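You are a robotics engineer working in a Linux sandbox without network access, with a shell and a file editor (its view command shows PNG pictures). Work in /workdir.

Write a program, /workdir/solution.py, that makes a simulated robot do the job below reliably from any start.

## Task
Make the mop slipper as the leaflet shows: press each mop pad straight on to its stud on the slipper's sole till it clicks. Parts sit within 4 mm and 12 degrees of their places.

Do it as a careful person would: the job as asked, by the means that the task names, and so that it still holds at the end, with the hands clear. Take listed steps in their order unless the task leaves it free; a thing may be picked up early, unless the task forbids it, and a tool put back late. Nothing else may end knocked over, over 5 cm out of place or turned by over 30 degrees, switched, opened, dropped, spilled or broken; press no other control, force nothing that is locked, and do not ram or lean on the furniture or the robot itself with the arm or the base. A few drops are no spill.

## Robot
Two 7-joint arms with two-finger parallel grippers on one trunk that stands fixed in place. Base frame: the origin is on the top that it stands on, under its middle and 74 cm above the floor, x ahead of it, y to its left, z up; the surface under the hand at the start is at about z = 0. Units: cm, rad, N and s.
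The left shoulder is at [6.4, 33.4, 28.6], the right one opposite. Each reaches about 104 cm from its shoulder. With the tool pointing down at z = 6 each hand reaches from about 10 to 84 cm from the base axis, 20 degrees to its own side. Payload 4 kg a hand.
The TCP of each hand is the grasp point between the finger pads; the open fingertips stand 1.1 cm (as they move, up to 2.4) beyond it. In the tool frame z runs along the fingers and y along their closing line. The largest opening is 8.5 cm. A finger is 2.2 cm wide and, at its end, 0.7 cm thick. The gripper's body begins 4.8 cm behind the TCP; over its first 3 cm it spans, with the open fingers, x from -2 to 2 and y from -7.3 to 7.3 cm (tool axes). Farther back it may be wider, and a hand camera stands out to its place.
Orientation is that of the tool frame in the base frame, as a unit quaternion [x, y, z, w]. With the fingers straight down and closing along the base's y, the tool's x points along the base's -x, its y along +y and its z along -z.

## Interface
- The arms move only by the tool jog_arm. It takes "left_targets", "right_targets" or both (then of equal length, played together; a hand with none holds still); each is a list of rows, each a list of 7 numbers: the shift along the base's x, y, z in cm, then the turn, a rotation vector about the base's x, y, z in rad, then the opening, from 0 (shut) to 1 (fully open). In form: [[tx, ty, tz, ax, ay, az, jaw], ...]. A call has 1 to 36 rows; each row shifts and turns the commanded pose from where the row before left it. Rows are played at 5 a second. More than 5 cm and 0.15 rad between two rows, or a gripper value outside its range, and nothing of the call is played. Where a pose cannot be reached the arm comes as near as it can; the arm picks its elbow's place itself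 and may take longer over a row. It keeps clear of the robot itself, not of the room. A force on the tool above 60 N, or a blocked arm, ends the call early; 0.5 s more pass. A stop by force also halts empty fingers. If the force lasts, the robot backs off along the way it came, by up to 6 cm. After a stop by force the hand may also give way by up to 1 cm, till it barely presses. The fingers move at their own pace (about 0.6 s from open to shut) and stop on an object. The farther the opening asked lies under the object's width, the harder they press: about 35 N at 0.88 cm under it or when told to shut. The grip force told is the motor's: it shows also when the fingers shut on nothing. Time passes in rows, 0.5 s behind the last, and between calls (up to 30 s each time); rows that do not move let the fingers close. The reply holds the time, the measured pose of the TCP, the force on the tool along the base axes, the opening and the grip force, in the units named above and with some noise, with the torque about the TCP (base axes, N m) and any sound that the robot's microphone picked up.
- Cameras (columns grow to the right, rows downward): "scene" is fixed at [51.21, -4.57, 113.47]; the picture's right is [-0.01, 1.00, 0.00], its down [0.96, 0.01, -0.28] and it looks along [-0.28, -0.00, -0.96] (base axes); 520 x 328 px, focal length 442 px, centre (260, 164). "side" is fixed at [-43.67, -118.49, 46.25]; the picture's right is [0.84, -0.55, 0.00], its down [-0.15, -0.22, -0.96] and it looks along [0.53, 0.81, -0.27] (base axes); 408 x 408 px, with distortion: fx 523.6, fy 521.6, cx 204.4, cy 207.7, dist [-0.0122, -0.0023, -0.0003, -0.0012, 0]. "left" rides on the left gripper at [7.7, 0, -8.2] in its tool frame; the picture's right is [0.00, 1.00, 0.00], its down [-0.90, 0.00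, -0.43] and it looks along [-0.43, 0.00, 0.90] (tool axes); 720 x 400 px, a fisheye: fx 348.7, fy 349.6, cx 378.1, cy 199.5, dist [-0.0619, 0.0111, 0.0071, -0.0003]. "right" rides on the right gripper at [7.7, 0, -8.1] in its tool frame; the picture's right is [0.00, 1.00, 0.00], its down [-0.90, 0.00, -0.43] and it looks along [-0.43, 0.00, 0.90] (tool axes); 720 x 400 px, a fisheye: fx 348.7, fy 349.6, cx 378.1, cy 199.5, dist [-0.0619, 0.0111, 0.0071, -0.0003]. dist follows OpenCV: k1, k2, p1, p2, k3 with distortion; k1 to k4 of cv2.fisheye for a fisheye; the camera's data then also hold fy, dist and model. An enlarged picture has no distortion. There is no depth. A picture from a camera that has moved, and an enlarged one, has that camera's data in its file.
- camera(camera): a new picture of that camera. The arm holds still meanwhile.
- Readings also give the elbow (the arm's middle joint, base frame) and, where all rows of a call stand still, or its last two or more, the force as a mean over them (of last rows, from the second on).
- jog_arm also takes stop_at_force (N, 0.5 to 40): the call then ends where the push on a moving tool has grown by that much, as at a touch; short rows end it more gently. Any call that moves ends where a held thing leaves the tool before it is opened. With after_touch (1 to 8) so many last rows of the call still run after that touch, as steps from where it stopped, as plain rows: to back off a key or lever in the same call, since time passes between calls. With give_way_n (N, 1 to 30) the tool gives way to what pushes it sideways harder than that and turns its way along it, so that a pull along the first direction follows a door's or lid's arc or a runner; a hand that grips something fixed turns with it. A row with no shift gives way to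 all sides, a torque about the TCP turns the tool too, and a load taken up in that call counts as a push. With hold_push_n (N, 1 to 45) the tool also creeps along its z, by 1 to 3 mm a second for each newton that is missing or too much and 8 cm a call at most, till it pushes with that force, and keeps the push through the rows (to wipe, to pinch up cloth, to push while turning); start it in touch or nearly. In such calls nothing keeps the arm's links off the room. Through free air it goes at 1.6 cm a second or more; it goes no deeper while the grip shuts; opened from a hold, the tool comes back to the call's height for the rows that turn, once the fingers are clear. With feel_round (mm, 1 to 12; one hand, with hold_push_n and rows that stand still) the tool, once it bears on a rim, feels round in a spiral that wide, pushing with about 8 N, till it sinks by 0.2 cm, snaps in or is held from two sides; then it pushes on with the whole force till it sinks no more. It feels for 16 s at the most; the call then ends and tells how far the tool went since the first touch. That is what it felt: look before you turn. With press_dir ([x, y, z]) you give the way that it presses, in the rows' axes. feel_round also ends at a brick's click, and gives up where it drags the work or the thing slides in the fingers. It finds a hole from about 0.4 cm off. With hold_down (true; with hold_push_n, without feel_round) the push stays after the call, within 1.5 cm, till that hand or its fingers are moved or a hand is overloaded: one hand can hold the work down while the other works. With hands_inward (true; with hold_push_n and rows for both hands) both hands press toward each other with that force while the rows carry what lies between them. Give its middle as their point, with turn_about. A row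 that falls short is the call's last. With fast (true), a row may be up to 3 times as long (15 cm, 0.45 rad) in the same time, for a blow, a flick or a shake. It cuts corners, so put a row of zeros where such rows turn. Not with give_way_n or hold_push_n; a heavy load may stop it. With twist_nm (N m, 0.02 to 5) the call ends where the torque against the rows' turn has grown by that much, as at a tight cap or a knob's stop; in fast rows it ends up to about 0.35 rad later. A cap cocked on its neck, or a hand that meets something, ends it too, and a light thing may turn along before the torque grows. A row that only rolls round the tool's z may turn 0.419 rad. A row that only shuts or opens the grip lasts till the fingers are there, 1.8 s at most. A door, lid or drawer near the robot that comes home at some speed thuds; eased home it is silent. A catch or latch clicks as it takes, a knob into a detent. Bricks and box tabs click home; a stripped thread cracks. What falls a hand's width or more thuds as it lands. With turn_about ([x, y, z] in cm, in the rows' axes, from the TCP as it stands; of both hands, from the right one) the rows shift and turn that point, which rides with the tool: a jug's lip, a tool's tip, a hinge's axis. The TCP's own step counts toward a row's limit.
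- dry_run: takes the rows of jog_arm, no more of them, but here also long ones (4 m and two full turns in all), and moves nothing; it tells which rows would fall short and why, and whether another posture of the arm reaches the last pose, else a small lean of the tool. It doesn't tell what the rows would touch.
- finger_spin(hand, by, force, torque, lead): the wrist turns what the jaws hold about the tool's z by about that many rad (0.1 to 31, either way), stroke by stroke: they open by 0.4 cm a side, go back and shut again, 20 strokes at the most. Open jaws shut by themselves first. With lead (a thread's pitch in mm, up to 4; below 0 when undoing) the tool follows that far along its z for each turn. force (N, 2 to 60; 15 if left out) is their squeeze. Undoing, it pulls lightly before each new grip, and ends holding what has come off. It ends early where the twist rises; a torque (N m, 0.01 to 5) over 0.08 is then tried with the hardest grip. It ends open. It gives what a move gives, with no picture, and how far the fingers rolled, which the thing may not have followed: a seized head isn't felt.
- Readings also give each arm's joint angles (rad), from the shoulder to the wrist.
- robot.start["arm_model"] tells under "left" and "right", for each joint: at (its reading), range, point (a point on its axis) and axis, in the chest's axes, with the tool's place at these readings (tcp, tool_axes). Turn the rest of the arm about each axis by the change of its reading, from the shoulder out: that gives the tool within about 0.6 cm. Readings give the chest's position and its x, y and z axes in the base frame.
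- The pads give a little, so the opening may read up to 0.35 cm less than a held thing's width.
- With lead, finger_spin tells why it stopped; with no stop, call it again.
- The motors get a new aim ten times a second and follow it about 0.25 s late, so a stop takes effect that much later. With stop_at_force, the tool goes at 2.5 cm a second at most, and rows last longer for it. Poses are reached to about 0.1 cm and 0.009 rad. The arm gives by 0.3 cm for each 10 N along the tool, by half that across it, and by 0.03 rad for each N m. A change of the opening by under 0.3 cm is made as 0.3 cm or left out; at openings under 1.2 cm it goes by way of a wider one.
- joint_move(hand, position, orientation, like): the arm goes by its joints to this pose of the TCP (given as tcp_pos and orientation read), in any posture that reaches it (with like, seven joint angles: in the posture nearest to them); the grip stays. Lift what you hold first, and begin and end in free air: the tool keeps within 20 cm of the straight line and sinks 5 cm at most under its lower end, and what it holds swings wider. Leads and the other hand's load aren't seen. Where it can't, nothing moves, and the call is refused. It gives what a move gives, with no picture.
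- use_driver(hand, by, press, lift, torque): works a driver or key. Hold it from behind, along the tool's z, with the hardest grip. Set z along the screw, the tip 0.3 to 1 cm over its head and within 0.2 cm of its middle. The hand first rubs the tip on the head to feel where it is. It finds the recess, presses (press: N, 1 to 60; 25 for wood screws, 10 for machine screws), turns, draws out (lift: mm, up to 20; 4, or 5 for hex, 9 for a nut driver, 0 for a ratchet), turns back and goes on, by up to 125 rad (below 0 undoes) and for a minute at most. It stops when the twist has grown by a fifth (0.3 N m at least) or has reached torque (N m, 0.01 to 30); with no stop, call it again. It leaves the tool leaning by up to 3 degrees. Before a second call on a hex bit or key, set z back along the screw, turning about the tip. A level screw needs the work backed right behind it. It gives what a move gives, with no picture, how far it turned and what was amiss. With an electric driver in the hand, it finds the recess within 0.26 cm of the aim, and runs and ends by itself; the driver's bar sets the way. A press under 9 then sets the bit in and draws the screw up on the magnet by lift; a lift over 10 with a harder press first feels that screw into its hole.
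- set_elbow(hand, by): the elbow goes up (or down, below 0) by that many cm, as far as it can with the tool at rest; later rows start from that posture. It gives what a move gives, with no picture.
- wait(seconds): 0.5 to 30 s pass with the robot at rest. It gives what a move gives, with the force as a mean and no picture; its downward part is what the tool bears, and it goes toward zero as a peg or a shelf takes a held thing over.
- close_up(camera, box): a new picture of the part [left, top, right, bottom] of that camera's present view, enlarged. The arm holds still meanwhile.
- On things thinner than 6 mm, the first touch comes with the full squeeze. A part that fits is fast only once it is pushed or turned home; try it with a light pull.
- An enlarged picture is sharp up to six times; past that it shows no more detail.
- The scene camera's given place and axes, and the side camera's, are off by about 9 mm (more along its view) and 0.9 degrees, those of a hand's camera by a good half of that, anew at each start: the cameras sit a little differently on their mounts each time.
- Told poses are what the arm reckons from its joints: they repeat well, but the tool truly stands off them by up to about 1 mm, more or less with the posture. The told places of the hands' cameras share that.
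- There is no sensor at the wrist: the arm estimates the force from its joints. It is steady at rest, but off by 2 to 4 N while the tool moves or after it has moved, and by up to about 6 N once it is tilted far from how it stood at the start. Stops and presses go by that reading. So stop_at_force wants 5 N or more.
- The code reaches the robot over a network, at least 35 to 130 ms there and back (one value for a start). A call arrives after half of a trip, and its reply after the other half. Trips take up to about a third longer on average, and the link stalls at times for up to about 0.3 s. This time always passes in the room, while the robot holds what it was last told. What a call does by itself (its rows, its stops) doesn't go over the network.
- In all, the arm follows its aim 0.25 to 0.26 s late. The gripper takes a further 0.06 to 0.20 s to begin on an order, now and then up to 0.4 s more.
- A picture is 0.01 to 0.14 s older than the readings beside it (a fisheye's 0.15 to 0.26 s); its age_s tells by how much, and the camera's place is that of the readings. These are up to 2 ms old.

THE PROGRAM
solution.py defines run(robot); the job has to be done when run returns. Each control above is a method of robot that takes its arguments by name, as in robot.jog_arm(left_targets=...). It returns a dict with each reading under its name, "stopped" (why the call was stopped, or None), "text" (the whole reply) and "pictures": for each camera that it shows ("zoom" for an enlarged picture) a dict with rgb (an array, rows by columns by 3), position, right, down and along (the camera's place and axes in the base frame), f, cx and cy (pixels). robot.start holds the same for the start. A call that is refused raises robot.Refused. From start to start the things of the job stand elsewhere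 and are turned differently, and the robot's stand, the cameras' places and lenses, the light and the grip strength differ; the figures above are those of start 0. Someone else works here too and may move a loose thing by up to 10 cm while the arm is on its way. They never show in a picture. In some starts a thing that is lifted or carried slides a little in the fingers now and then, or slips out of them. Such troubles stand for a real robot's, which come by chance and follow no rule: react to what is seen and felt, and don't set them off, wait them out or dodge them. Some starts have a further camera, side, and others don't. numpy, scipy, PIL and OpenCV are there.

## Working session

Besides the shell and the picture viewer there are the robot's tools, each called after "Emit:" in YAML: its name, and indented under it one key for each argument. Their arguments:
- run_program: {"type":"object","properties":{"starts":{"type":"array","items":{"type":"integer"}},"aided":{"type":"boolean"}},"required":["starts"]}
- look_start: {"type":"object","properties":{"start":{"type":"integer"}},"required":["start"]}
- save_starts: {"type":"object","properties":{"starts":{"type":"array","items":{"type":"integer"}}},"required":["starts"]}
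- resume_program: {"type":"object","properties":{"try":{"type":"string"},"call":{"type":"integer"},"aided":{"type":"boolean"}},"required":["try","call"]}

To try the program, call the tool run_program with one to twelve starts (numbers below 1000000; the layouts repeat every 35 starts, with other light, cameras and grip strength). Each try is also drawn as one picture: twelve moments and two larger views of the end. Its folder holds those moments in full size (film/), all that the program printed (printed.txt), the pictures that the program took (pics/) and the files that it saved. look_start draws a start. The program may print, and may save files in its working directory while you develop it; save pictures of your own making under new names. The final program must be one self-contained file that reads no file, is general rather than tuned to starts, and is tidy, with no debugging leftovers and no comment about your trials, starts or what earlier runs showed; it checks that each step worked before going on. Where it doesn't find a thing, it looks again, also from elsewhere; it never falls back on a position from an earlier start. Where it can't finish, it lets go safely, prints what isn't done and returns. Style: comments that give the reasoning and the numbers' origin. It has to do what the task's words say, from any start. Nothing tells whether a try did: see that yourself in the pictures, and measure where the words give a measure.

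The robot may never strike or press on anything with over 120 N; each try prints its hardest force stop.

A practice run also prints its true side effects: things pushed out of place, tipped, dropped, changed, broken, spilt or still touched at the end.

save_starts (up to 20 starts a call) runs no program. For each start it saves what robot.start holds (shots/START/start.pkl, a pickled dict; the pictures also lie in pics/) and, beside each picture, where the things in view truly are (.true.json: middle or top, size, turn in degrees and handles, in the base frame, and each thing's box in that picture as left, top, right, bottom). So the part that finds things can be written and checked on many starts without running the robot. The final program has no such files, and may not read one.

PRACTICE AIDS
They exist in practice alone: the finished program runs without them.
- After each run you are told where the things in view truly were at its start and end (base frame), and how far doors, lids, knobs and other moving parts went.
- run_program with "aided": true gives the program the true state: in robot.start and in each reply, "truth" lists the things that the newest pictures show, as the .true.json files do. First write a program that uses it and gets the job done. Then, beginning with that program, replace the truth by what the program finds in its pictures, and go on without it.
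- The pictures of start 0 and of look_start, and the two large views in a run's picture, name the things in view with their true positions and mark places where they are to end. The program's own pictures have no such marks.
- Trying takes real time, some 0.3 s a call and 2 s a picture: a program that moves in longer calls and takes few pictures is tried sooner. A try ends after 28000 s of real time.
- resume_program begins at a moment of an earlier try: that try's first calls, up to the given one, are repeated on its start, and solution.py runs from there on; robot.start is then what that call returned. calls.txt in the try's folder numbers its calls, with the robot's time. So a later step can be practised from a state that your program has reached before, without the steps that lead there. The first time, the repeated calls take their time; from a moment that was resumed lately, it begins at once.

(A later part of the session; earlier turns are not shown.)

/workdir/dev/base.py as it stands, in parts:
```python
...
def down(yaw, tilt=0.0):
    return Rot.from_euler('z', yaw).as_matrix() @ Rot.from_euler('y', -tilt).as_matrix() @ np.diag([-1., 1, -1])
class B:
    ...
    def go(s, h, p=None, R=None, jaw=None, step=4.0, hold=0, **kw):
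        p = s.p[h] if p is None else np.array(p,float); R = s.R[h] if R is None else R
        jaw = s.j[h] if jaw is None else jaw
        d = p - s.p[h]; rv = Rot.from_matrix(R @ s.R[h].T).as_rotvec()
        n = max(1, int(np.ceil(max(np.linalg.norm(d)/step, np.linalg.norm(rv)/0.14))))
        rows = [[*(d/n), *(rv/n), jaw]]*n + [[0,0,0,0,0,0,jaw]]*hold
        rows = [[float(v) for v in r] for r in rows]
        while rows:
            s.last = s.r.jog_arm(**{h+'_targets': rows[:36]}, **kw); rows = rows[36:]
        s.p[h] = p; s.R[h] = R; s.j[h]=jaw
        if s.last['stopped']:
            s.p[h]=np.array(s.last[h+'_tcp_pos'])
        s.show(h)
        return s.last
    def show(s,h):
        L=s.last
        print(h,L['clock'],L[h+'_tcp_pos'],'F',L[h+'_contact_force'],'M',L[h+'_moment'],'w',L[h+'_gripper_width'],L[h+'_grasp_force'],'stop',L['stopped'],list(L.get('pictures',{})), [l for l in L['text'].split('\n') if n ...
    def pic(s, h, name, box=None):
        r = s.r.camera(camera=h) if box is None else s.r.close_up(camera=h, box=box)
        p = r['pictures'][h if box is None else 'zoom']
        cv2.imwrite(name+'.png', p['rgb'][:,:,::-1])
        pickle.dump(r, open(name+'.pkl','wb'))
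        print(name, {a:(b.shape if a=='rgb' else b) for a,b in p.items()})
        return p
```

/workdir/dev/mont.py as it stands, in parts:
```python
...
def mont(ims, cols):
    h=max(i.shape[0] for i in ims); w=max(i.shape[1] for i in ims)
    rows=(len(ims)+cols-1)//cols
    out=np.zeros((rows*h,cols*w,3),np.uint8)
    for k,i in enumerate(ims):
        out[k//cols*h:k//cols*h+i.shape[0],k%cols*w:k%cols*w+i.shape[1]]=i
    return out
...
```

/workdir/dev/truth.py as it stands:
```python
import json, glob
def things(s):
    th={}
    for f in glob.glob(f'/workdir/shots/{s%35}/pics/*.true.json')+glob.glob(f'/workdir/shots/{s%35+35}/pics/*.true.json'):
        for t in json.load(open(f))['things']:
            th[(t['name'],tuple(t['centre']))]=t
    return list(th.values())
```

View /workdir/runs/003_start0/leaf_z.png

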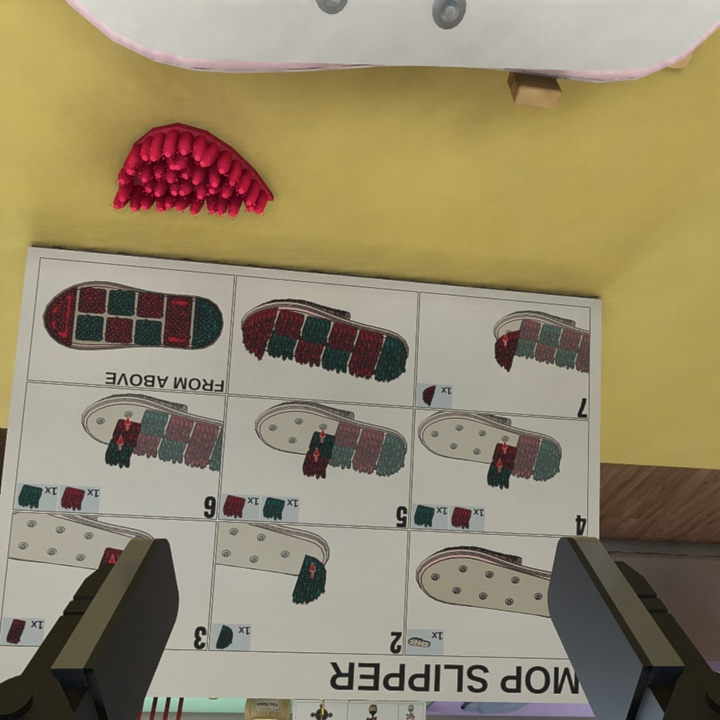

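View /workdir/runs/003_start0/leaf_z1.png

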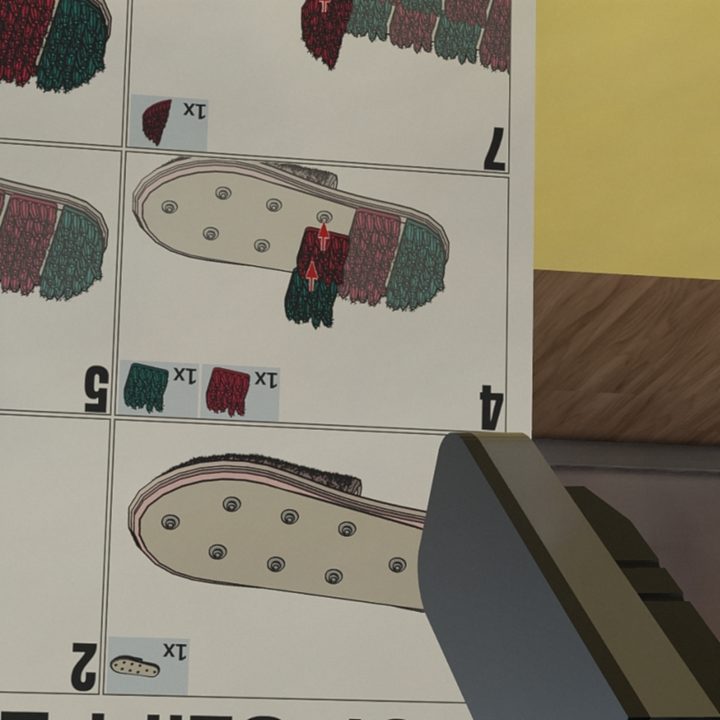

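View /workdir/runs/003_start0/slip_z.png

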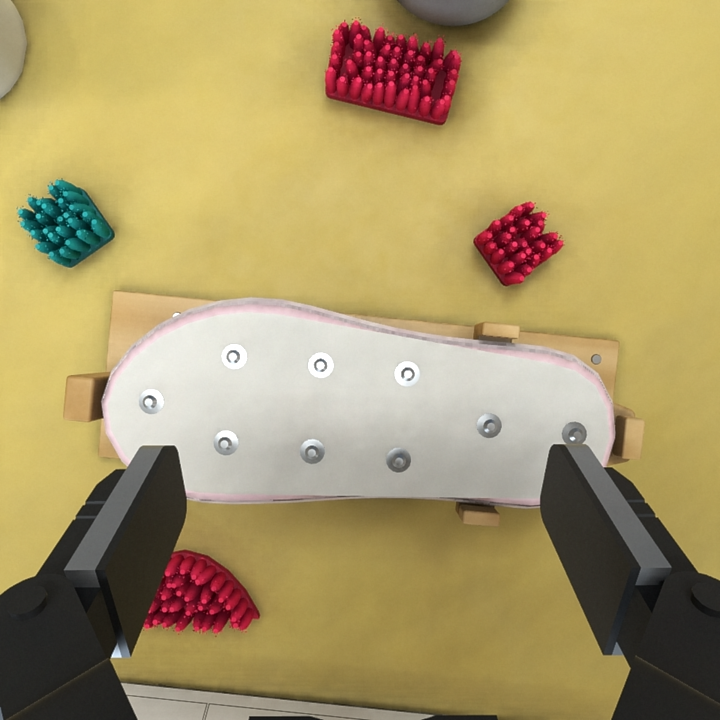

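View /workdir/runs/003_start0/toe_z.png

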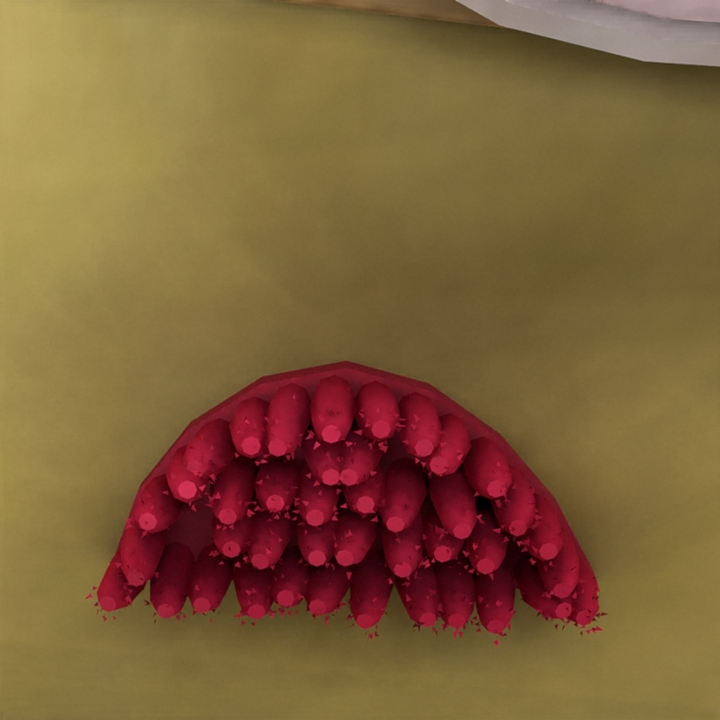

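View /workdir/runs/003_start0/film.png

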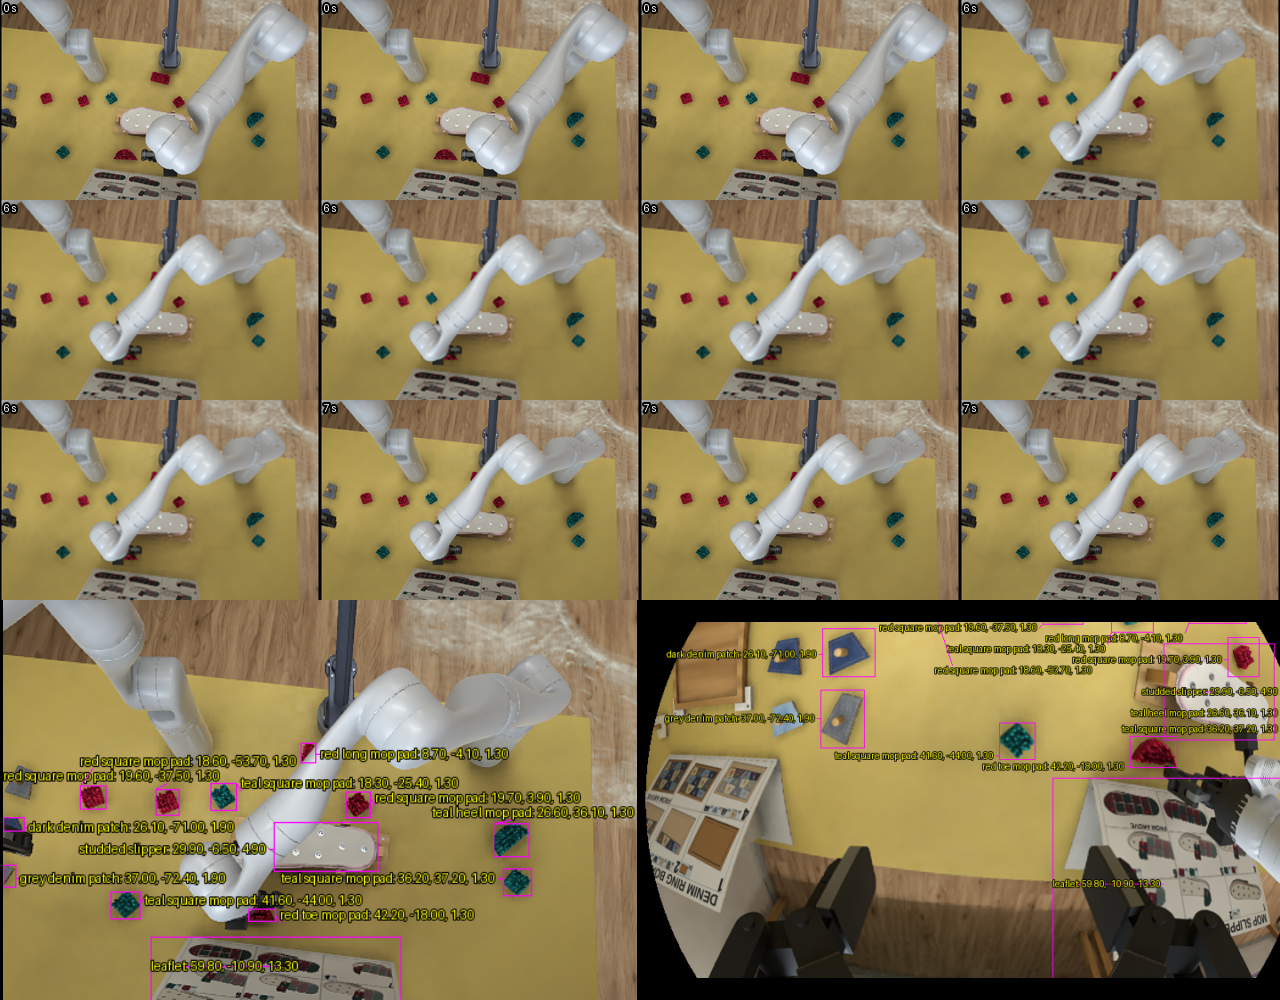

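```bash
cd /workdir; cat > dev/e2.py <<'EOF'
def run(robot):
    b=B(robot)
    # leaflet from above panel
    b.go('left',[44,-22,14],down(0,0.5))
    b.pic('left','leaf_z',[250,90,500,290])
    b.go('left',[40,-10,25],down(0,0.5))
    b.pic('left','leaf_z1',[230,60,530,300])
    b.go('left',[36,0,30],down(0,0))
    h='right'
    # table touch at several openings
    for w in (0,2,4.0,5.0,6,8.5):
        b.go(h,[41,-54,4],down(0),jaw=w/8.5,hold=3)
        b.go(h,[41,-54,0],step=0.15,stop_at_force=5)
        b.go(h,b.p[h]+[0,0,0],hold=2)
        b.go(h,[41,-54,4])
    b.go(h,[41.6,-44,8],down(np.radians(43)),jaw=0,hold=3)
    b.go(h,[41.6,-44,2],step=0.15,stop_at_force=5)
    b.go(h,hold=2)
    for k in range(3):
        b.go(h,b.p[h]+[0,0,-0.2],hold=3)
    b.pic(h,'press')
    b.go(h,[41.6,-44,8],jaw=1,hold=3)
    for z in (4.7,4.4,4.0,3.5,3.0,2.6,2.4):
        b.go(h,[41.6,-44,z],jaw=5.5/8.5,hold=2)
        print('z',z)
        b.go(h,jaw=3.0/8.5,hold=5)
        if z in (4.0,2.6): b.pic(h,f'grip{z}',[258,170,498,400])
        b.go(h,jaw=5.5/8.5,hold=3)
    b.go(h,[41.6,-44,2.6],jaw=3.0/8.5,hold=5)
    b.go(h,[41.6,-44,15])
    b.go(h,[38,-20,25],down(0,1.2))
    b.pic('scene','under',None)
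    b.go(h,[41.6,-44,15],down(np.radians(43)))
    b.go(h,[41.6,-44,2.7])
    b.go(h,jaw=1,hold=3)
    b.go(h,[41.6,-44,15])
EOF
cat dev/base.py dev/e2.py > solution.py
```

```text
(no output)
```

Emit:
run_program:
  starts: [0]
  aided: true

```text
start 0: the program ran to its end; ended at 118 s after 69 calls; force stops 1, the hardest at 62 N; side effects: none; picture: runs/004_start0/film.png
truly, at the start (base frame, cm): teal heel mop pad middle [26.6, 36.1, 1.3], turned 38.0 degrees; red long mop pad middle [8.7, -4.1, 1.3], turned -14.0 degrees; teal square mop pad middle [18.3, -25.4, 1.3], turned -56.0 degrees; red square mop pad middle [19.7, 3.9, 1.3], turned -145.0 degrees; red square mop pad middle [19.6, -37.5, 1.3], turned -67.0 degrees; teal square mop pad middle [36.2, 37.2, 1.3], turned 48.0 degrees; teal square mop pad middle [41.6, -44.0, 1.3], turned 133.0 degrees; red square mop pad middle [18.6, -53.7, 1.3], turned -158.0 degrees; red toe mop pad middle [42.2, -18.0, 1.3], turned 178.0 degrees; leaflet middle [59.8, -10.9, 13.3], turned -96.0 degrees; studded slipper middle [29.9, -6.5, 4.9], turned -96.0 degrees; grey denim patch middle [37.0, -72.4, 1.9], turned -116.0 degrees; dark denim patch middle [26.1, -71.0, 1.9], turned -74.0 degrees
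truly, at the end (base frame, cm): teal heel mop pad middle [26.6, 36.1, 1.3], turned 38.0 degrees; red long mop pad middle [8.7, -4.1, 1.3], turned -14.0 degrees; teal square mop pad middle [18.3, -25.4, 1.3], turned -56.0 degrees; red square mop pad middle [19.7, 3.9, 1.3], turned -145.0 degrees; red square mop pad middle [19.6, -37.5, 1.3], turned -67.0 degrees; teal square mop pad middle [36.2, 37.2, 1.3], turned 48.0 degrees; teal square mop pad middle [41.9, -57.4, 1.3], turned 150.0 degrees; red square mop pad middle [18.6, -53.7, 1.3], turned -158.0 degrees; red toe mop pad middle [42.2, -18.0, 1.3], turned 178.0 degrees; studded slipper middle [29.9, -6.5, 4.9], turned -96.0 degrees; grey denim patch middle [37.0, -72.4, 1.9], turned -116.0 degrees; leaflet middle [59.8, -10.9, 13.3], turned -96.0 degrees; dark denim patch middle [26.1, -71.0, 1.9], turned -74.0 degrees; grey denim patch middle [15.3, -69.3, 1.9], turned -108.0 degrees; pale denim patch middle [36.0, -84.0, 1.9], turned -83.0 degrees; dark denim patch middle [24.9, -83.0, 1.9], turned -100.0 degrees
 M [0.31, 0.06, 0.12] w 5.52 0.0 stop None [] ["right joints allow a turn about the tool's z of: [2.094, -6.283]"]
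z 2.4
right 102.7 [41.55, -43.99, 2.42] F [-1.0, -1.4, -3.1] M [0.29, -0.02, 0.04] w 3.96 28.5 stop None [] ["right joints allow a turn about the tool's z of: [2.094, -6.283]"]
right 104.3 [41.55, -43.99, 2.42] F [-1.2, -1.4, -3.3] M [0.3, -0.04, 0.03] w 5.56 0.1 stop None [] ["right joints allow a turn about the tool's z of: [2.094, -6.283]"]
right 106.1 [41.54, -43.99, 2.62] F [-0.7, -2.5, -3.2] M [0.44, 0.04, -0.2] w 3.92 26.0 stop None [] ["right joints allow a turn about the tool's z of: [2.094, -6.283]"]
right 107.5 [41.53, -44.07, 15.04] F [0.3, -1.6, -2.1] M [0.1, 0.32, 0.03] w 3.92 26.5 stop None [] ["right joints allow a turn about the tool's z of: [2.269, -6.283]"]
right 109.6 [39.84, -32.57, 19.78] F [-1.0, -1.7, -1.2] M [0.3, -0.14, -0.05] w 3.92 26.6 stop None [] ['right hand out of reach, approached as far as the arm can: row 5 (row 5: joint 4 at its end (1 is at the shoulder); short by 0.6 cm and 0.035 rad)', "right joints allow a turn about the tool's z of: [1.571, -4.538]"]
under {'position': array([ 51.21,  -4.57, 113.47]), 'right': array([-0.0122,  0.9999,  0.    ]), 'down': array([ 0.9587,  0.0117, -0.2843]), 'along': array([-0.2843, -0.0035, -0.9587]), 'f': 441.9, 'cx': 260.0, 'cy': 164.0, 'age_s': 0.087, 'rgb': (328, 520, 3)}
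right 112.7 [43.48, -56.59, 9.78] F [-1.7, 1.8, -2.2] M [-0.26, 0.19, 0.15] w 3.92 34.9 stop None [] ["right joints allow a turn about the tool's z of: [2.269, -5.585]"]
right 114.2 [43.35, -56.63, 3.07] F [-0.1, 0.7, 1.5] M [0.02, 0.43, -0.11] w 3.96 35.0 stop stopped in row 4 (right hand): the force on the tool passed its limit at 62 N (the readings are from after the stop); the commanded pose is now the measured one [] ["right joints allow a turn about the tool's z of: [2.269, -5.585]", 'stops so far: 1, the hardest at 62 N', 'stopped in row 4 (right hand): the force on the tool passed its limit at 62 N (the readings are from after the stop); the commanded pose is now the measured one']
right 116.4 [43.35, -56.61, 3.07] F [0.2, 0.5, -4.1] M [-0.17, 0.51, 0.1] w 8.52 0.1 stop None [] ["right joints allow a turn about the tool's z of: [2.269, -5.585]", 'stops so far: 1, the hardest at 62 N']
right 118.1 [41.51, -44.01, 14.97] F [0.9, 1.3, -3.4] M [-0.31, 0.62, -0.01] w 8.52 0.1 stop None [] ["right joints allow a turn about the tool's z of: [1.745, -5.934]", 'stops so far: 1, the hardest at 62 N']
```

```bash
cd /workdir; sed -e 's/\["right joints allow.*//' runs/004_start0/printed.txt | cut -c1-260 | grep -v "^leaf\|^grip\|^press" | head -75
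```

```text
left 2.4 [43.96, -22.09, 13.96] F [1.0, 1.4, 2.5] M [-0.28, 0.28, 0.03] w 8.52 0.0 stop None [] ["left joints allow a turn about the tool's z of: [1.571, -5.76]"]
left 4.3 [40.06, -10.0, 25.06] F [0.8, 1.4, 1.6] M [-0.09, 0.14, -0.05] w 8.52 0.1 stop None [] ["left joints allow a turn about the tool's z of: [1.396, -4.712]"]
left 5.9 [36.05, -0.04, 30.11] F [-0.1, -0.4, 2.7] M [0.15, -0.09, 0.1] w 8.52 0.1 stop None [] ["left joints allow a turn about the tool's z of: [0.873, -6.283]"]
right 8.9 [41.03, -54.03, 3.98] F [1.0, -2.9, -0.8] M [0.65, 0.38, 0.09] w 0.0 28.0 stop None [] 
right 12.3 [41.09, -54.01, 2.36] F [1.0, -1.6, -2.0] M [0.14, 0.39, 0.26] w 0.0 28.1 stop stopped in row 14 (right hand): the force on the tool changed by as much as was asked; the commanded pose now lies on the row's line, as far along as the tool got [] 
right 13.5 [41.08, -54.0, 2.36] F [0.8, -1.4, -2.2] M [0.14, 0.39, 0.25] w 0.0 28.6 stop None [] 
right 14.3 [40.99, -53.98, 4.0] F [-0.5, -0.5, -3.4] M [0.03, 0.03, -0.05] w 0.0 28.4 stop None [] 
right 15.9 [41.0, -53.98, 4.0] F [-0.6, -0.5, -3.5] M [0.03, 0.02, -0.04] w 2.0 0.0 stop None [] 
right 19.1 [40.95, -54.03, 2.39] F [-0.7, -0.7, 0.4] M [0.34, 0.12, 0.15] w 2.0 0.1 stop stopped in row 13 (right hand): the force on the tool changed by as much as was asked; the commanded pose now lies on the row's line, as far along as the tool got [] 
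right 20.3 [40.95, -54.03, 2.39] F [-0.7, -0.8, 0.1] M [0.35, 0.13, 0.14] w 2.0 0.0 stop None [] 
right 21.1 [41.01, -53.98, 4.03] F [-0.3, -0.6, -2.2] M [0.16, 0.15, -0.05] w 2.0 0.0 stop None [] 
right 22.7 [41.03, -53.98, 4.04] F [-0.3, -0.3, -0.8] M [0.1, 0.11, 0.14] w 4.0 0.0 stop None [] 
right 26.2 [41.02, -54.02, 2.21] F [-0.2, -0.9, -0.6] M [0.23, 0.16, 0.06] w 4.0 0.2 stop stopped in row 15 (right hand): the force on the tool changed by as much as was asked; the commanded pose now lies on the row's line, as far along as the tool got [] 
right 27.4 [41.02, -54.01, 2.21] F [-0.3, -0.8, -1.2] M [0.21, 0.14, 0.06] w 4.0 0.0 stop None [] 
right 28.2 [41.01, -53.97, 4.01] F [0.9, -0.8, -1.0] M [0.22, 0.2, -0.03] w 4.0 0.0 stop None [] 
right 30.0 [40.94, -53.97, 3.97] F [1.3, -1.7, -1.7] M [0.32, 0.39, -0.08] w 5.0 0.1 stop None [] 
right 33.8 [41.01, -53.98, 2.07] F [0.6, -0.8, -1.4] M [0.14, 0.47, 0.19] w 5.0 0.3 stop stopped in row 16 (right hand): the force on the tool changed by as much as was asked; the commanded pose now lies on the row's line, as far along as the tool got [] 
right 35.0 [41.03, -53.97, 2.08] F [0.8, -0.7, -1.9] M [0.14, 0.45, 0.2] w 5.0 0.1 stop None [] 
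right 35.8 [40.99, -53.93, 3.99] F [-1.0, -1.0, -2.3] M [0.44, 0.09, -0.06] w 5.0 0.1 stop None [] 
right 37.6 [40.98, -53.96, 3.98] F [-0.7, 0.0, -1.7] M [0.05, -0.05, -0.09] w 6.0 0.0 stop None [] 
right 41.6 [40.99, -54.05, 1.87] F [-0.1, 0.0, 0.4] M [0.05, 0.21, 0.06] w 6.0 0.1 stop stopped in row 17 (right hand): the force on the tool changed by as much as was asked; the commanded pose now lies on the row's line, as far along as the tool got [] 
right 42.8 [40.99, -54.02, 1.87] F [-0.2, 0.2, 0.0] M [0.04, 0.21, 0.06] w 6.0 0.2 stop None [] 
right 43.6 [40.98, -53.89, 3.98] F [-0.1, 0.4, -2.5] M [0.0, 0.37, -0.01] w 6.0 0.0 stop None [] 
right 45.4 [40.99, -53.91, 3.97] F [-0.2, 0.3, -2.4] M [0.01, 0.37, 0.0] w 8.48 0.0 stop None [] 
right 50.5 [41.02, -53.92, 1.08] F [-0.8, -1.2, -0.9] M [0.33, 0.13, 0.03] w 8.52 0.1 stop stopped in row 22 (right hand): the force on the tool changed by as much as was asked; the commanded pose now lies on the row's line, as far along as the tool got [] 
right 51.7 [41.02, -53.92, 1.09] F [-0.9, -1.0, -1.1] M [0.32, 0.15, 0.05] w 8.52 0.3 stop None [] 
right 52.5 [41.01, -54.03, 3.98] F [1.1, -0.3, -2.2] M [0.07, 0.24, -0.03] w 8.48 0.1 stop None [] 
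right 54.9 [41.54, -44.0, 7.95] F [-0.6, -0.1, -2.0] M [-0.01, 0.06, 0.12] w 0.0 27.7 stop None [] 
right 61.3 [41.61, -43.96, 4.95] F [1.0, -1.7, -2.4] M [0.37, 0.16, 0.22] w 0.0 27.3 stop stopped in row 3 (right hand): the force on the tool changed by as much as was asked; the commanded pose now lies on the row's line, as far along as the tool got [] 
right 62.6 [41.6, -43.96, 4.95] F [1.1, -1.7, -2.6] M [0.35, 0.16, 0.22] w 0.0 27.9 stop None [] 
right 64.0 [41.62, -43.97, 4.95] F [0.4, -1.7, 2.3] M [0.35, 0.26, 0.23] w 0.0 25.0 stop None [] 
right 65.4 [41.62, -43.97, 4.94] F [-1.0, -1.3, 7.4] M [0.37, 0.29, 0.22] w 0.0 24.1 stop None [] 
right 66.8 [41.62, -43.97, 4.94] F [-2.1, -1.0, 12.2] M [0.36, 0.34, 0.23] w 0.0 25.0 stop None [] 
right 68.3 [41.6, -44.05, 7.95] F [0.2, -1.6, -2.6] M [0.29, 0.05, 0.0] w 8.52 0.1 stop None [] 
right 69.5 [41.57, -44.02, 4.67] F [-0.3, -0.8, -2.6] M [0.22, 0.04, -0.07] w 5.52 0.0 stop None [] 
z 4.7
right 71.7 [41.59, -44.0, 4.83] F [0.3, 0.0, 2.0] M [0.06, 0.31, -0.02] w 3.04 0.9 stop None [] 
right 73.7 [41.59, -44.0, 4.73] F [-0.9, -1.3, -1.7] M [0.24, 0.06, 0.04] w 5.56 0.0 stop None [] 
right 74.9 [41.55, -43.98, 4.38] F [0.5, -1.6, -1.6] M [0.28, 0.27, 0.01] w 5.56 0.0 stop None [] 
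z 4.4
right 76.9 [41.56, -43.98, 4.38] F [0.5, -1.6, -1.6] M [0.26, 0.27, 0.01] w 3.16 2.9 stop None [] 
right 78.5 [41.55, -43.98, 4.38] F [0.5, -1.6, -1.7] M [0.27, 0.28, 0.0] w 5.52 0.1 stop None [] 
right 79.7 [41.6, -44.01, 4.04] F [0.5, 0.2, -3.4] M [0.15, 0.21, 0.15] w 5.52 0.0 stop None [] 
z 4.0
right 81.7 [41.6, -44.0, 4.04] F [0.6, 0.1, -3.4] M [0.15, 0.23, 0.15] w 3.16 3.2 stop None [] 
right 83.5 [41.6, -44.0, 4.04] F [0.5, 0.2, -3.4] M [0.15, 0.22, 0.17] w 5.52 0.1 stop None [] 
right 84.7 [41.52, -44.0, 3.52] F [1.8, -0.6, -2.0] M [0.23, 0.48, 0.27] w 5.52 0.1 stop None [] 
z 3.5
right 86.9 [41.53, -44.0, 3.52] F [1.9, -0.5, -1.8] M [0.24, 0.47, 0.26] w 3.16 3.2 stop None [] 
right 88.5 [41.53, -44.0, 3.52] F [1.8, -0.6, -2.0] M [0.25, 0.48, 0.26] w 5.52 0.0 stop None [] 
right 89.7 [41.57, -44.01, 3.01] F [0.8, -0.9, -3.2] M [0.11, 0.27, 0.08] w 5.52 0.1 stop None [] 
z 3.0
right 91.9 [41.57, -44.01, 3.01] F [0.9, -0.9, -3.1] M [0.12, 0.27, 0.07] w 3.16 3.1 stop None [] 
right 93.7 [41.57, -44.01, 3.01] F [0.9, -1.0, -3.2] M [0.12, 0.29, 0.09] w 5.52 0.0 stop None [] 
right 94.9 [41.55, -44.01, 2.61] F [-0.2, 1.2, -2.1] M [-0.05, 0.18, 0.24] w 5.52 0.1 stop None [] 
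z 2.6
right 97.1 [41.62, -44.09, 2.81] F [-1.1, -3.0, 0.7] M [0.45, 0.09, 0.0] w 3.16 4.1 stop None [] 
right 99.3 [41.61, -44.09, 2.81] F [-0.5, -2.5, -5.1] M [0.53, 0.02, -0.03] w 5.52 0.1 stop None [] 
right 100.5 [41.54, -43.98, 2.41] F [-0.6, -1.1, -3.2] M [0.31, 0.06, 0.12] w 5.52 0.0 stop None [] 
z 2.4
right 102.7 [41.55, -43.99, 2.42] F [-1.0, -1.4, -3.1] M [0.29, -0.02, 0.04] w 3.96 28.5 stop None [] 
right 104.3 [41.55, -43.99, 2.42] F [-1.2, -1.4, -3.3] M [0.3, -0.04, 0.03] w 5.56 0.1 stop None [] 
right 106.1 [41.54, -43.99, 2.62] F [-0.7, -2.5, -3.2] M [0.44, 0.04, -0.2] w 3.92 26.0 stop None [] 
right 107.5 [41.53, -44.07, 15.04] F [0.3, -1.6, -2.1] M [0.1, 0.32, 0.03] w 3.92 26.5 stop None [] 
right 109.6 [39.84, -32.57, 19.78] F [-1.0, -1.7, -1.2] M [0.3, -0.14, -0.05] w 3.92 26.6 stop None [] ['right hand out of reach, approached as far as the arm can: row 5 (row 5: joint 4 at its end (1 is at the shoulder); short by 0.6 cm and 0.035 rad)', "right
under {'position': array([ 51.21,  -4.57, 113.47]), 'right': array([-0.0122,  0.9999,  0.    ]), 'down': array([ 0.9587,  0.0117, -0.2843]), 'along': array([-0.2843, -0.0035, -0.9587]), 'f': 441.9, 'cx': 260.0, 'cy': 164.0, 'age_s': 0.087, 'rgb': (328, 520, 3)
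right 112.7 [43.48, -56.59, 9.78] F [-1.7, 1.8, -2.2] M [-0.26, 0.19, 0.15] w 3.92 34.9 stop None [] 
right 114.2 [43.35, -56.63, 3.07] F [-0.1, 0.7, 1.5] M [0.02, 0.43, -0.11] w 3.96 35.0 stop stopped in row 4 (right hand): the force on the tool passed its limit at 62 N (the readings are from after the stop); the commanded pose is now the measured one [] 
right 116.4 [43.35, -56.61, 3.07] F [0.2, 0.5, -4.1] M [-0.17, 0.51, 0.1] w 8.52 0.1 stop None [] 
right 118.1 [41.51, -44.01, 14.97] F [0.9, 1.3, -3.4] M [-0.31, 0.62, -0.01] w 8.52 0.1 stop None [] 
```

```bash
cd /workdir; python3 - <<'EOF'
import cv2, numpy as np
d='runs/004_start0/'
ims=[cv2.imread(d+n+'.png') for n in ('leaf_z','leaf_z1','grip4.0','grip2.6')]
ims[0]=ims[0][::-1,::-1]; ims[1]=ims[1][::-1,::-1]
cv2.imwrite('dev/v.png',np.vstack([np.hstack(ims[:2]),np.hstack(ims[2:])]))
EOF
```

```text
(no output)
```

View /workdir/dev/v.png

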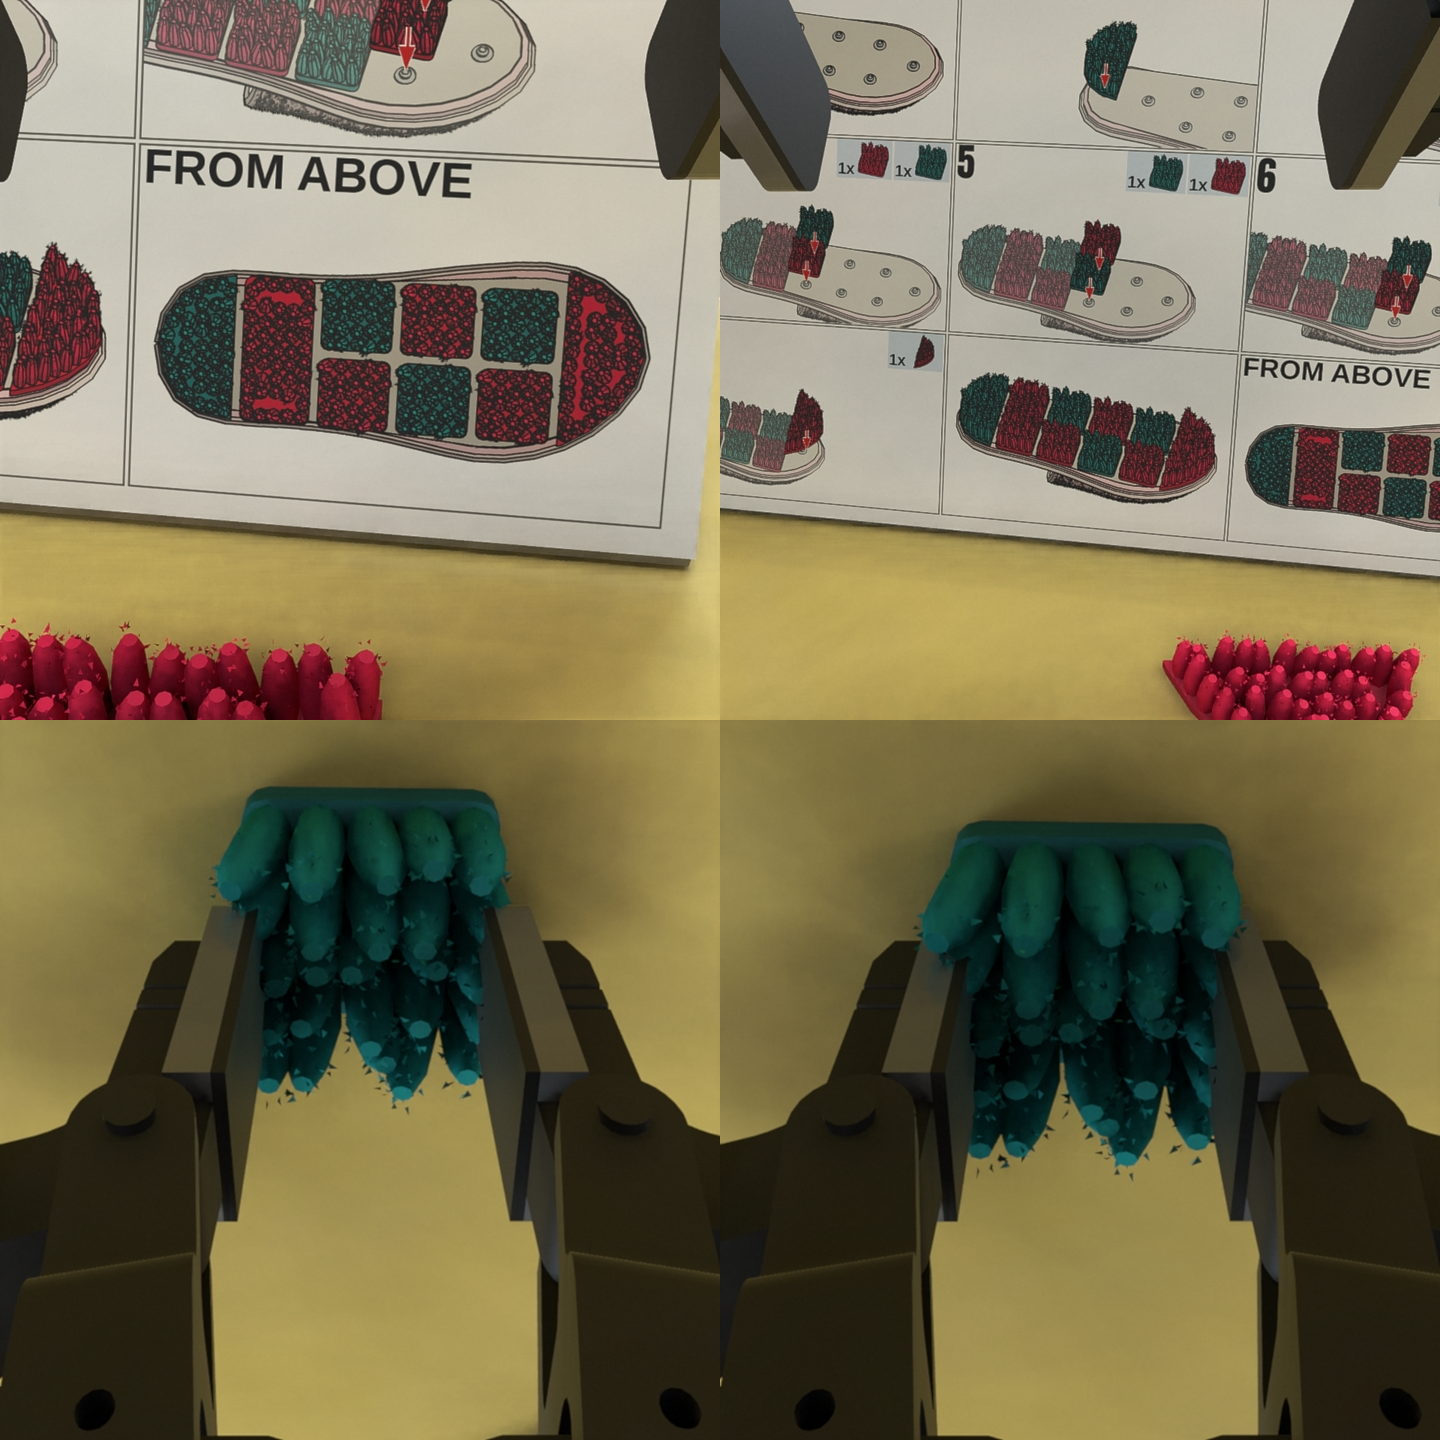

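```bash
cd /workdir/dev; cat > cam.py <<'EOF'
import numpy as np, cv2
def project(p, X):
    X=np.asarray(X,float)
    R=np.array([p['right'],p['down'],p['along']]); c=(X-p['position'])@R.T
    z=np.maximum(c[...,2],1e-6); a=c[...,0]/z; b=c[...,1]/z; r=np.hypot(a,b)+1e-12
    m=p.get('model')
    if m=='fisheye':
        t=np.arctan(r); k=p['dist']; s=t*(1+k[0]*t**2+k[1]*t**4+k[2]*t**6+k[3]*t**8)/r; a,b=a*s,b*s
    elif m=='radial':
        k=p['dist']; s=1+k[0]*r**2+k[1]*r**4+k[4]*r**6; a,b=a*s+2*k[2]*a*b+k[3]*(r*r+2*a*a),b*s+k[2]*(r*r+2*b*b)+2*k[3]*a*b
    return np.stack([p['f']*a+p['cx'],p.get('fy',p['f'])*b+p['cy']],-1)
def warp(p, X):
    uv=project(p,X).astype(np.float32)-0.5
    return cv2.remap(p['rgb'],uv[...,0],uv[...,1],cv2.INTER_LINEAR)
EOF
python3 - <<'EOF'
from truth import *; from cam import *; from mont import mont
import pickle
ims=[]
for s in range(35):
    T=things(s); lf=[t for t in T if t['name']=='leaflet'][0]
    a=np.radians(lf['yaw']); ex=np.array([np.cos(a),np.sin(a),0]); ey=np.array([-np.sin(a),np.cos(a),0])
    o=np.array([*lf['centre'][:2],0])-ey*9.65
    up=ey*0.45+np.array([0,0,0.893])
    u,v=np.meshgrid(np.linspace(3,23,300),np.linspace(12,-1,195))
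    X=o+u[...,None]*ex+v[...,None]*up
    best=None
    for ss in (s,s+35):
        try: st=pickle.load(open(f'../shots/{ss}/start.pkl','rb'))
        except: continue
        for c,p in st['pictures'].items():
            im=warp(p,X); uv=project(p,X)
            area=abs(np.linalg.det([uv[0,-1]-uv[0,0],uv[-1,0]-uv[0,0]]))
            I=im.astype(float)[50:150,50:250]
            sc=area**0.5*(im.max(2)>0).mean()**4*np.mean((I[...,0]>1.5*I[...,1]))
            if best is None or sc>best[0]: best=(sc,im)
    im=np.clip(best[1][:,:,::-1]*1.5,0,255).astype(np.uint8); cv2.putText(im,str(s),(5,20),0,0.7,(255,0,255),2); ims.append(im)
    for t in T:
        if 'mop' in t['name']:
            d=[np.hypot(t['centre'][0]-6,t['centre'][1]-y) for y in (33,-33)]
            if min(d)>70 or min(d)<15 or np.hypot(*t['centre'][:2])<14 or t['centre'][0]<3: print(s,t['name'],t['centre'][:2],t['yaw'],np.round(d,1))
cv2.imwrite('v.png',mont(ims,6))
EOF
```

```text
0 red long mop pad [8.7, -4.1] -14.0 [37.2 29. ]
0 teal square mop pad [18.3, -25.4] -56.0 [59.7 14.5]
0 red square mop pad [19.6, -37.5] -67.0 [71.8 14.3]
1 red square mop pad [71.0, 3.1] 70.0 [71.5 74.4]
1 red toe mop pad [77.5, -15.5] -114.0 [86.4 73.6]
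2 teal heel mop pad [11.6, -20.5] 12.0 [53.8 13.7]
2 red long mop pad [-12.7, 20.5] 151.0 [22.5 56.7]
2 teal square mop pad [-0.8, -10.0] 113.0 [43.5 24. ]
3 red square mop pad [15.1, -22.4] 0.0 [56.1 14. ]
4 teal square mop pad [16.7, -35.7] 20.0 [69.5 11. ]
4 teal square mop pad [9.1, -2.0] -152.0 [35.1 31.2]
5 red toe mop pad [17.2, -32.2] 153.0 [66.2 11.2]
6 teal square mop pad [75.5, 15.5] -14.0 [71.7 84.7]
6 teal square mop pad [74.4, 0.9] 114.0 [75.6 76.3]
9 teal heel mop pad [76.6, -10.5] -11.0 [82.9 74.1]
9 red long mop pad [100.6, -3.2] 79.0 [101.3  99.2]
9 teal square mop pad [9.5, 8.9] 20.0 [24.4 42. ]
11 red square mop pad [19.3, -32.5] -118.0 [66.8 13.3]
12 red square mop pad [11.7, -25.9] -176.0 [59.2  9.1]
13 red long mop pad [5.9, 10.6] 14.0 [22.4 43.6]
13 red square mop pad [-9.5, 4.0] 137.0 [32.9 40.1]
13 red square mop pad [79.8, -6.8] -121.0 [83.8 78.3]
13 red square mop pad [72.2, 4.3] -148.0 [72.2 76. ]
14 red long mop pad [5.6, 18.6] 129.0 [14.4 51.6]
14 teal square mop pad [20.0, -29.0] -155.0 [63.6 14.6]
14 teal square mop pad [9.2, -2.9] 106.0 [36.  30.3]
17 red long mop pad [48.8, 91.6] -116.0 [ 72.6 131.7]
18 red long mop pad [11.7, 44.2] -132.0 [12.6 77.4]
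19 red long mop pad [16.7, 41.3] -159.0 [13.5 75.1]
20 teal square mop pad [11.3, 3.4] 148.0 [30.1 36.8]
21 teal square mop pad [71.6, 2.9] 89.0 [72.2 74.8]
21 red toe mop pad [85.8, 17.6] 56.0 [81.3 94.5]
22 red long mop pad [14.7, 42.1] -53.0 [12.6 75.6]
27 red square mop pad [18.6, -30.5] -31.0 [64.7 12.8]
29 teal square mop pad [87.8, -5.3] -29.0 [90.3 86.4]
32 teal square mop pad [15.6, 35.4] -38.0 [ 9.9 69.1]
33 red toe mop pad [70.6, -5.2] 95.0 [75.  70.3]
34 teal heel mop pad [1.2, 22.3] -11.0 [11.7 55.5]
34 red long mop pad [-8.8, 16.8] 61.0 [21.9 52. ]
34 teal square mop pad [2.3, -10.9] 45.0 [44.1 22.4]
```

View /workdir/dev/v.png

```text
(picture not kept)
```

```bash
cd /workdir; python3 - <<'EOF'
s=open('dev/base.py').read()
s=s.replace("if s.last['stopped']:\n            s.p[h]=np.array(s.last[h+'_tcp_pos'])","if s.last['stopped'] or 'out of reach' in s.last['text']:\n            s.sync(h)")
s=s.replace("if not l.startswith(('left_','right_','chest','clock'))","if not l.startswith(('left_','right_','chest','clock')) and 'joints allow' not in l")
s=s.replace("    def show(s,h):","""    def sync(s,h):
        s.p[h]=np.array(s.last[h+'_tcp_pos']); s.R[h]=Rot.from_quat(s.last[h+'_orientation']).as_matrix()
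    def jm(s,h,p,R,**kw):
        try:
            s.last=s.r.joint_move(hand=h,position=[float(v) for v in p],orientation=[float(v) for v in Rot.from_matrix(R).as_quat()],**kw)
            s.p[h]=np.array(p,float); s.R[h]=R; s.show(h); print('   q',s.last[h+'_joint angles']); return True
        except s.r.Refused as e:
            print('refused',p,e); return False
    def show(s,h):""")
open('dev/base.py','w').write(s)
EOF
cat > dev/e3.py <<'EOF'
def run(robot):
    b=B(robot)
    S=np.array([29.9,-6.5,8.3])
    cam=np.array([7.7,0,-8.2]); al=np.array([-0.43,0,0.9])
    def aim(T,R,d): return T-R@(cam+al*d+np.array([0.15*d*-0.9,0,0.15*d*-0.43])*-1)
    k=0
    for h in ('left','right'):
        for yaw,tilt,d in ((0,0,26),(0,-0.4,24),(0.7,0,26),(1.5,0,30),(-0.8,0,26),(-1.5,-0.2,30),(0,0.3,26),(0,0,18)):
            R=down(yaw,tilt)
            if b.jm(h,aim(S,R,d),R):
                b.r.wait(seconds=0.6)
                b.pic(h,f'cal_{h}{k}',[178,0,578,300]); k+=1
        if h=='left': b.jm(h,[35,30,35],down(0))
    b.pic('right','wide',[0,0,720,400])
    # look at the left hand
    b.jm('right',[32,-20,25],down(np.pi/2,1.1))
    b.jm('left',[32,15,25],down(0)); b.go('left',jaw=4.4/8.5,hold=3)
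    b.pic('right','hand_side',[150,0,600,330])
    b.go('left',R=down(np.pi/2),hold=2)
    b.pic('right','hand_back',[150,0,600,330])
    b.go('left',R=down(-np.pi/2),hold=2)
    b.pic('right','hand_front',[150,0,600,330])
    b.jm('left',[35,40,35],down(0))
    # mast and leaflet
    b.jm('right',[15,-58,40],down(2.0,1.1)); b.pic('right','mast1',[100,0,620,400])
    b.jm('right',[35,-10,30],down(np.pi,0.9)); b.pic('right','mast2',[100,0,620,400])
    b.jm('right',[55,-48,15],down(np.pi/2,0.9)); b.pic('right','leaf1',[100,0,620,400])
    b.jm('right',[45,-45,30],down(0))
    print('into leaflet')
    b.jm('right',[60,-15,18],down(0))
    b.jm('right',[45,-45,35],down(0))
    print('into mast')
    b.jm('right',[0,0,20],down(0))
    b.jm('right',[8.7,-4.1,4],down(0))
    b.jm('right',[8.7,-4.1,4],down(np.pi))
EOF
cat dev/base.py dev/e3.py > solution.py
```

```text
(no output)
```

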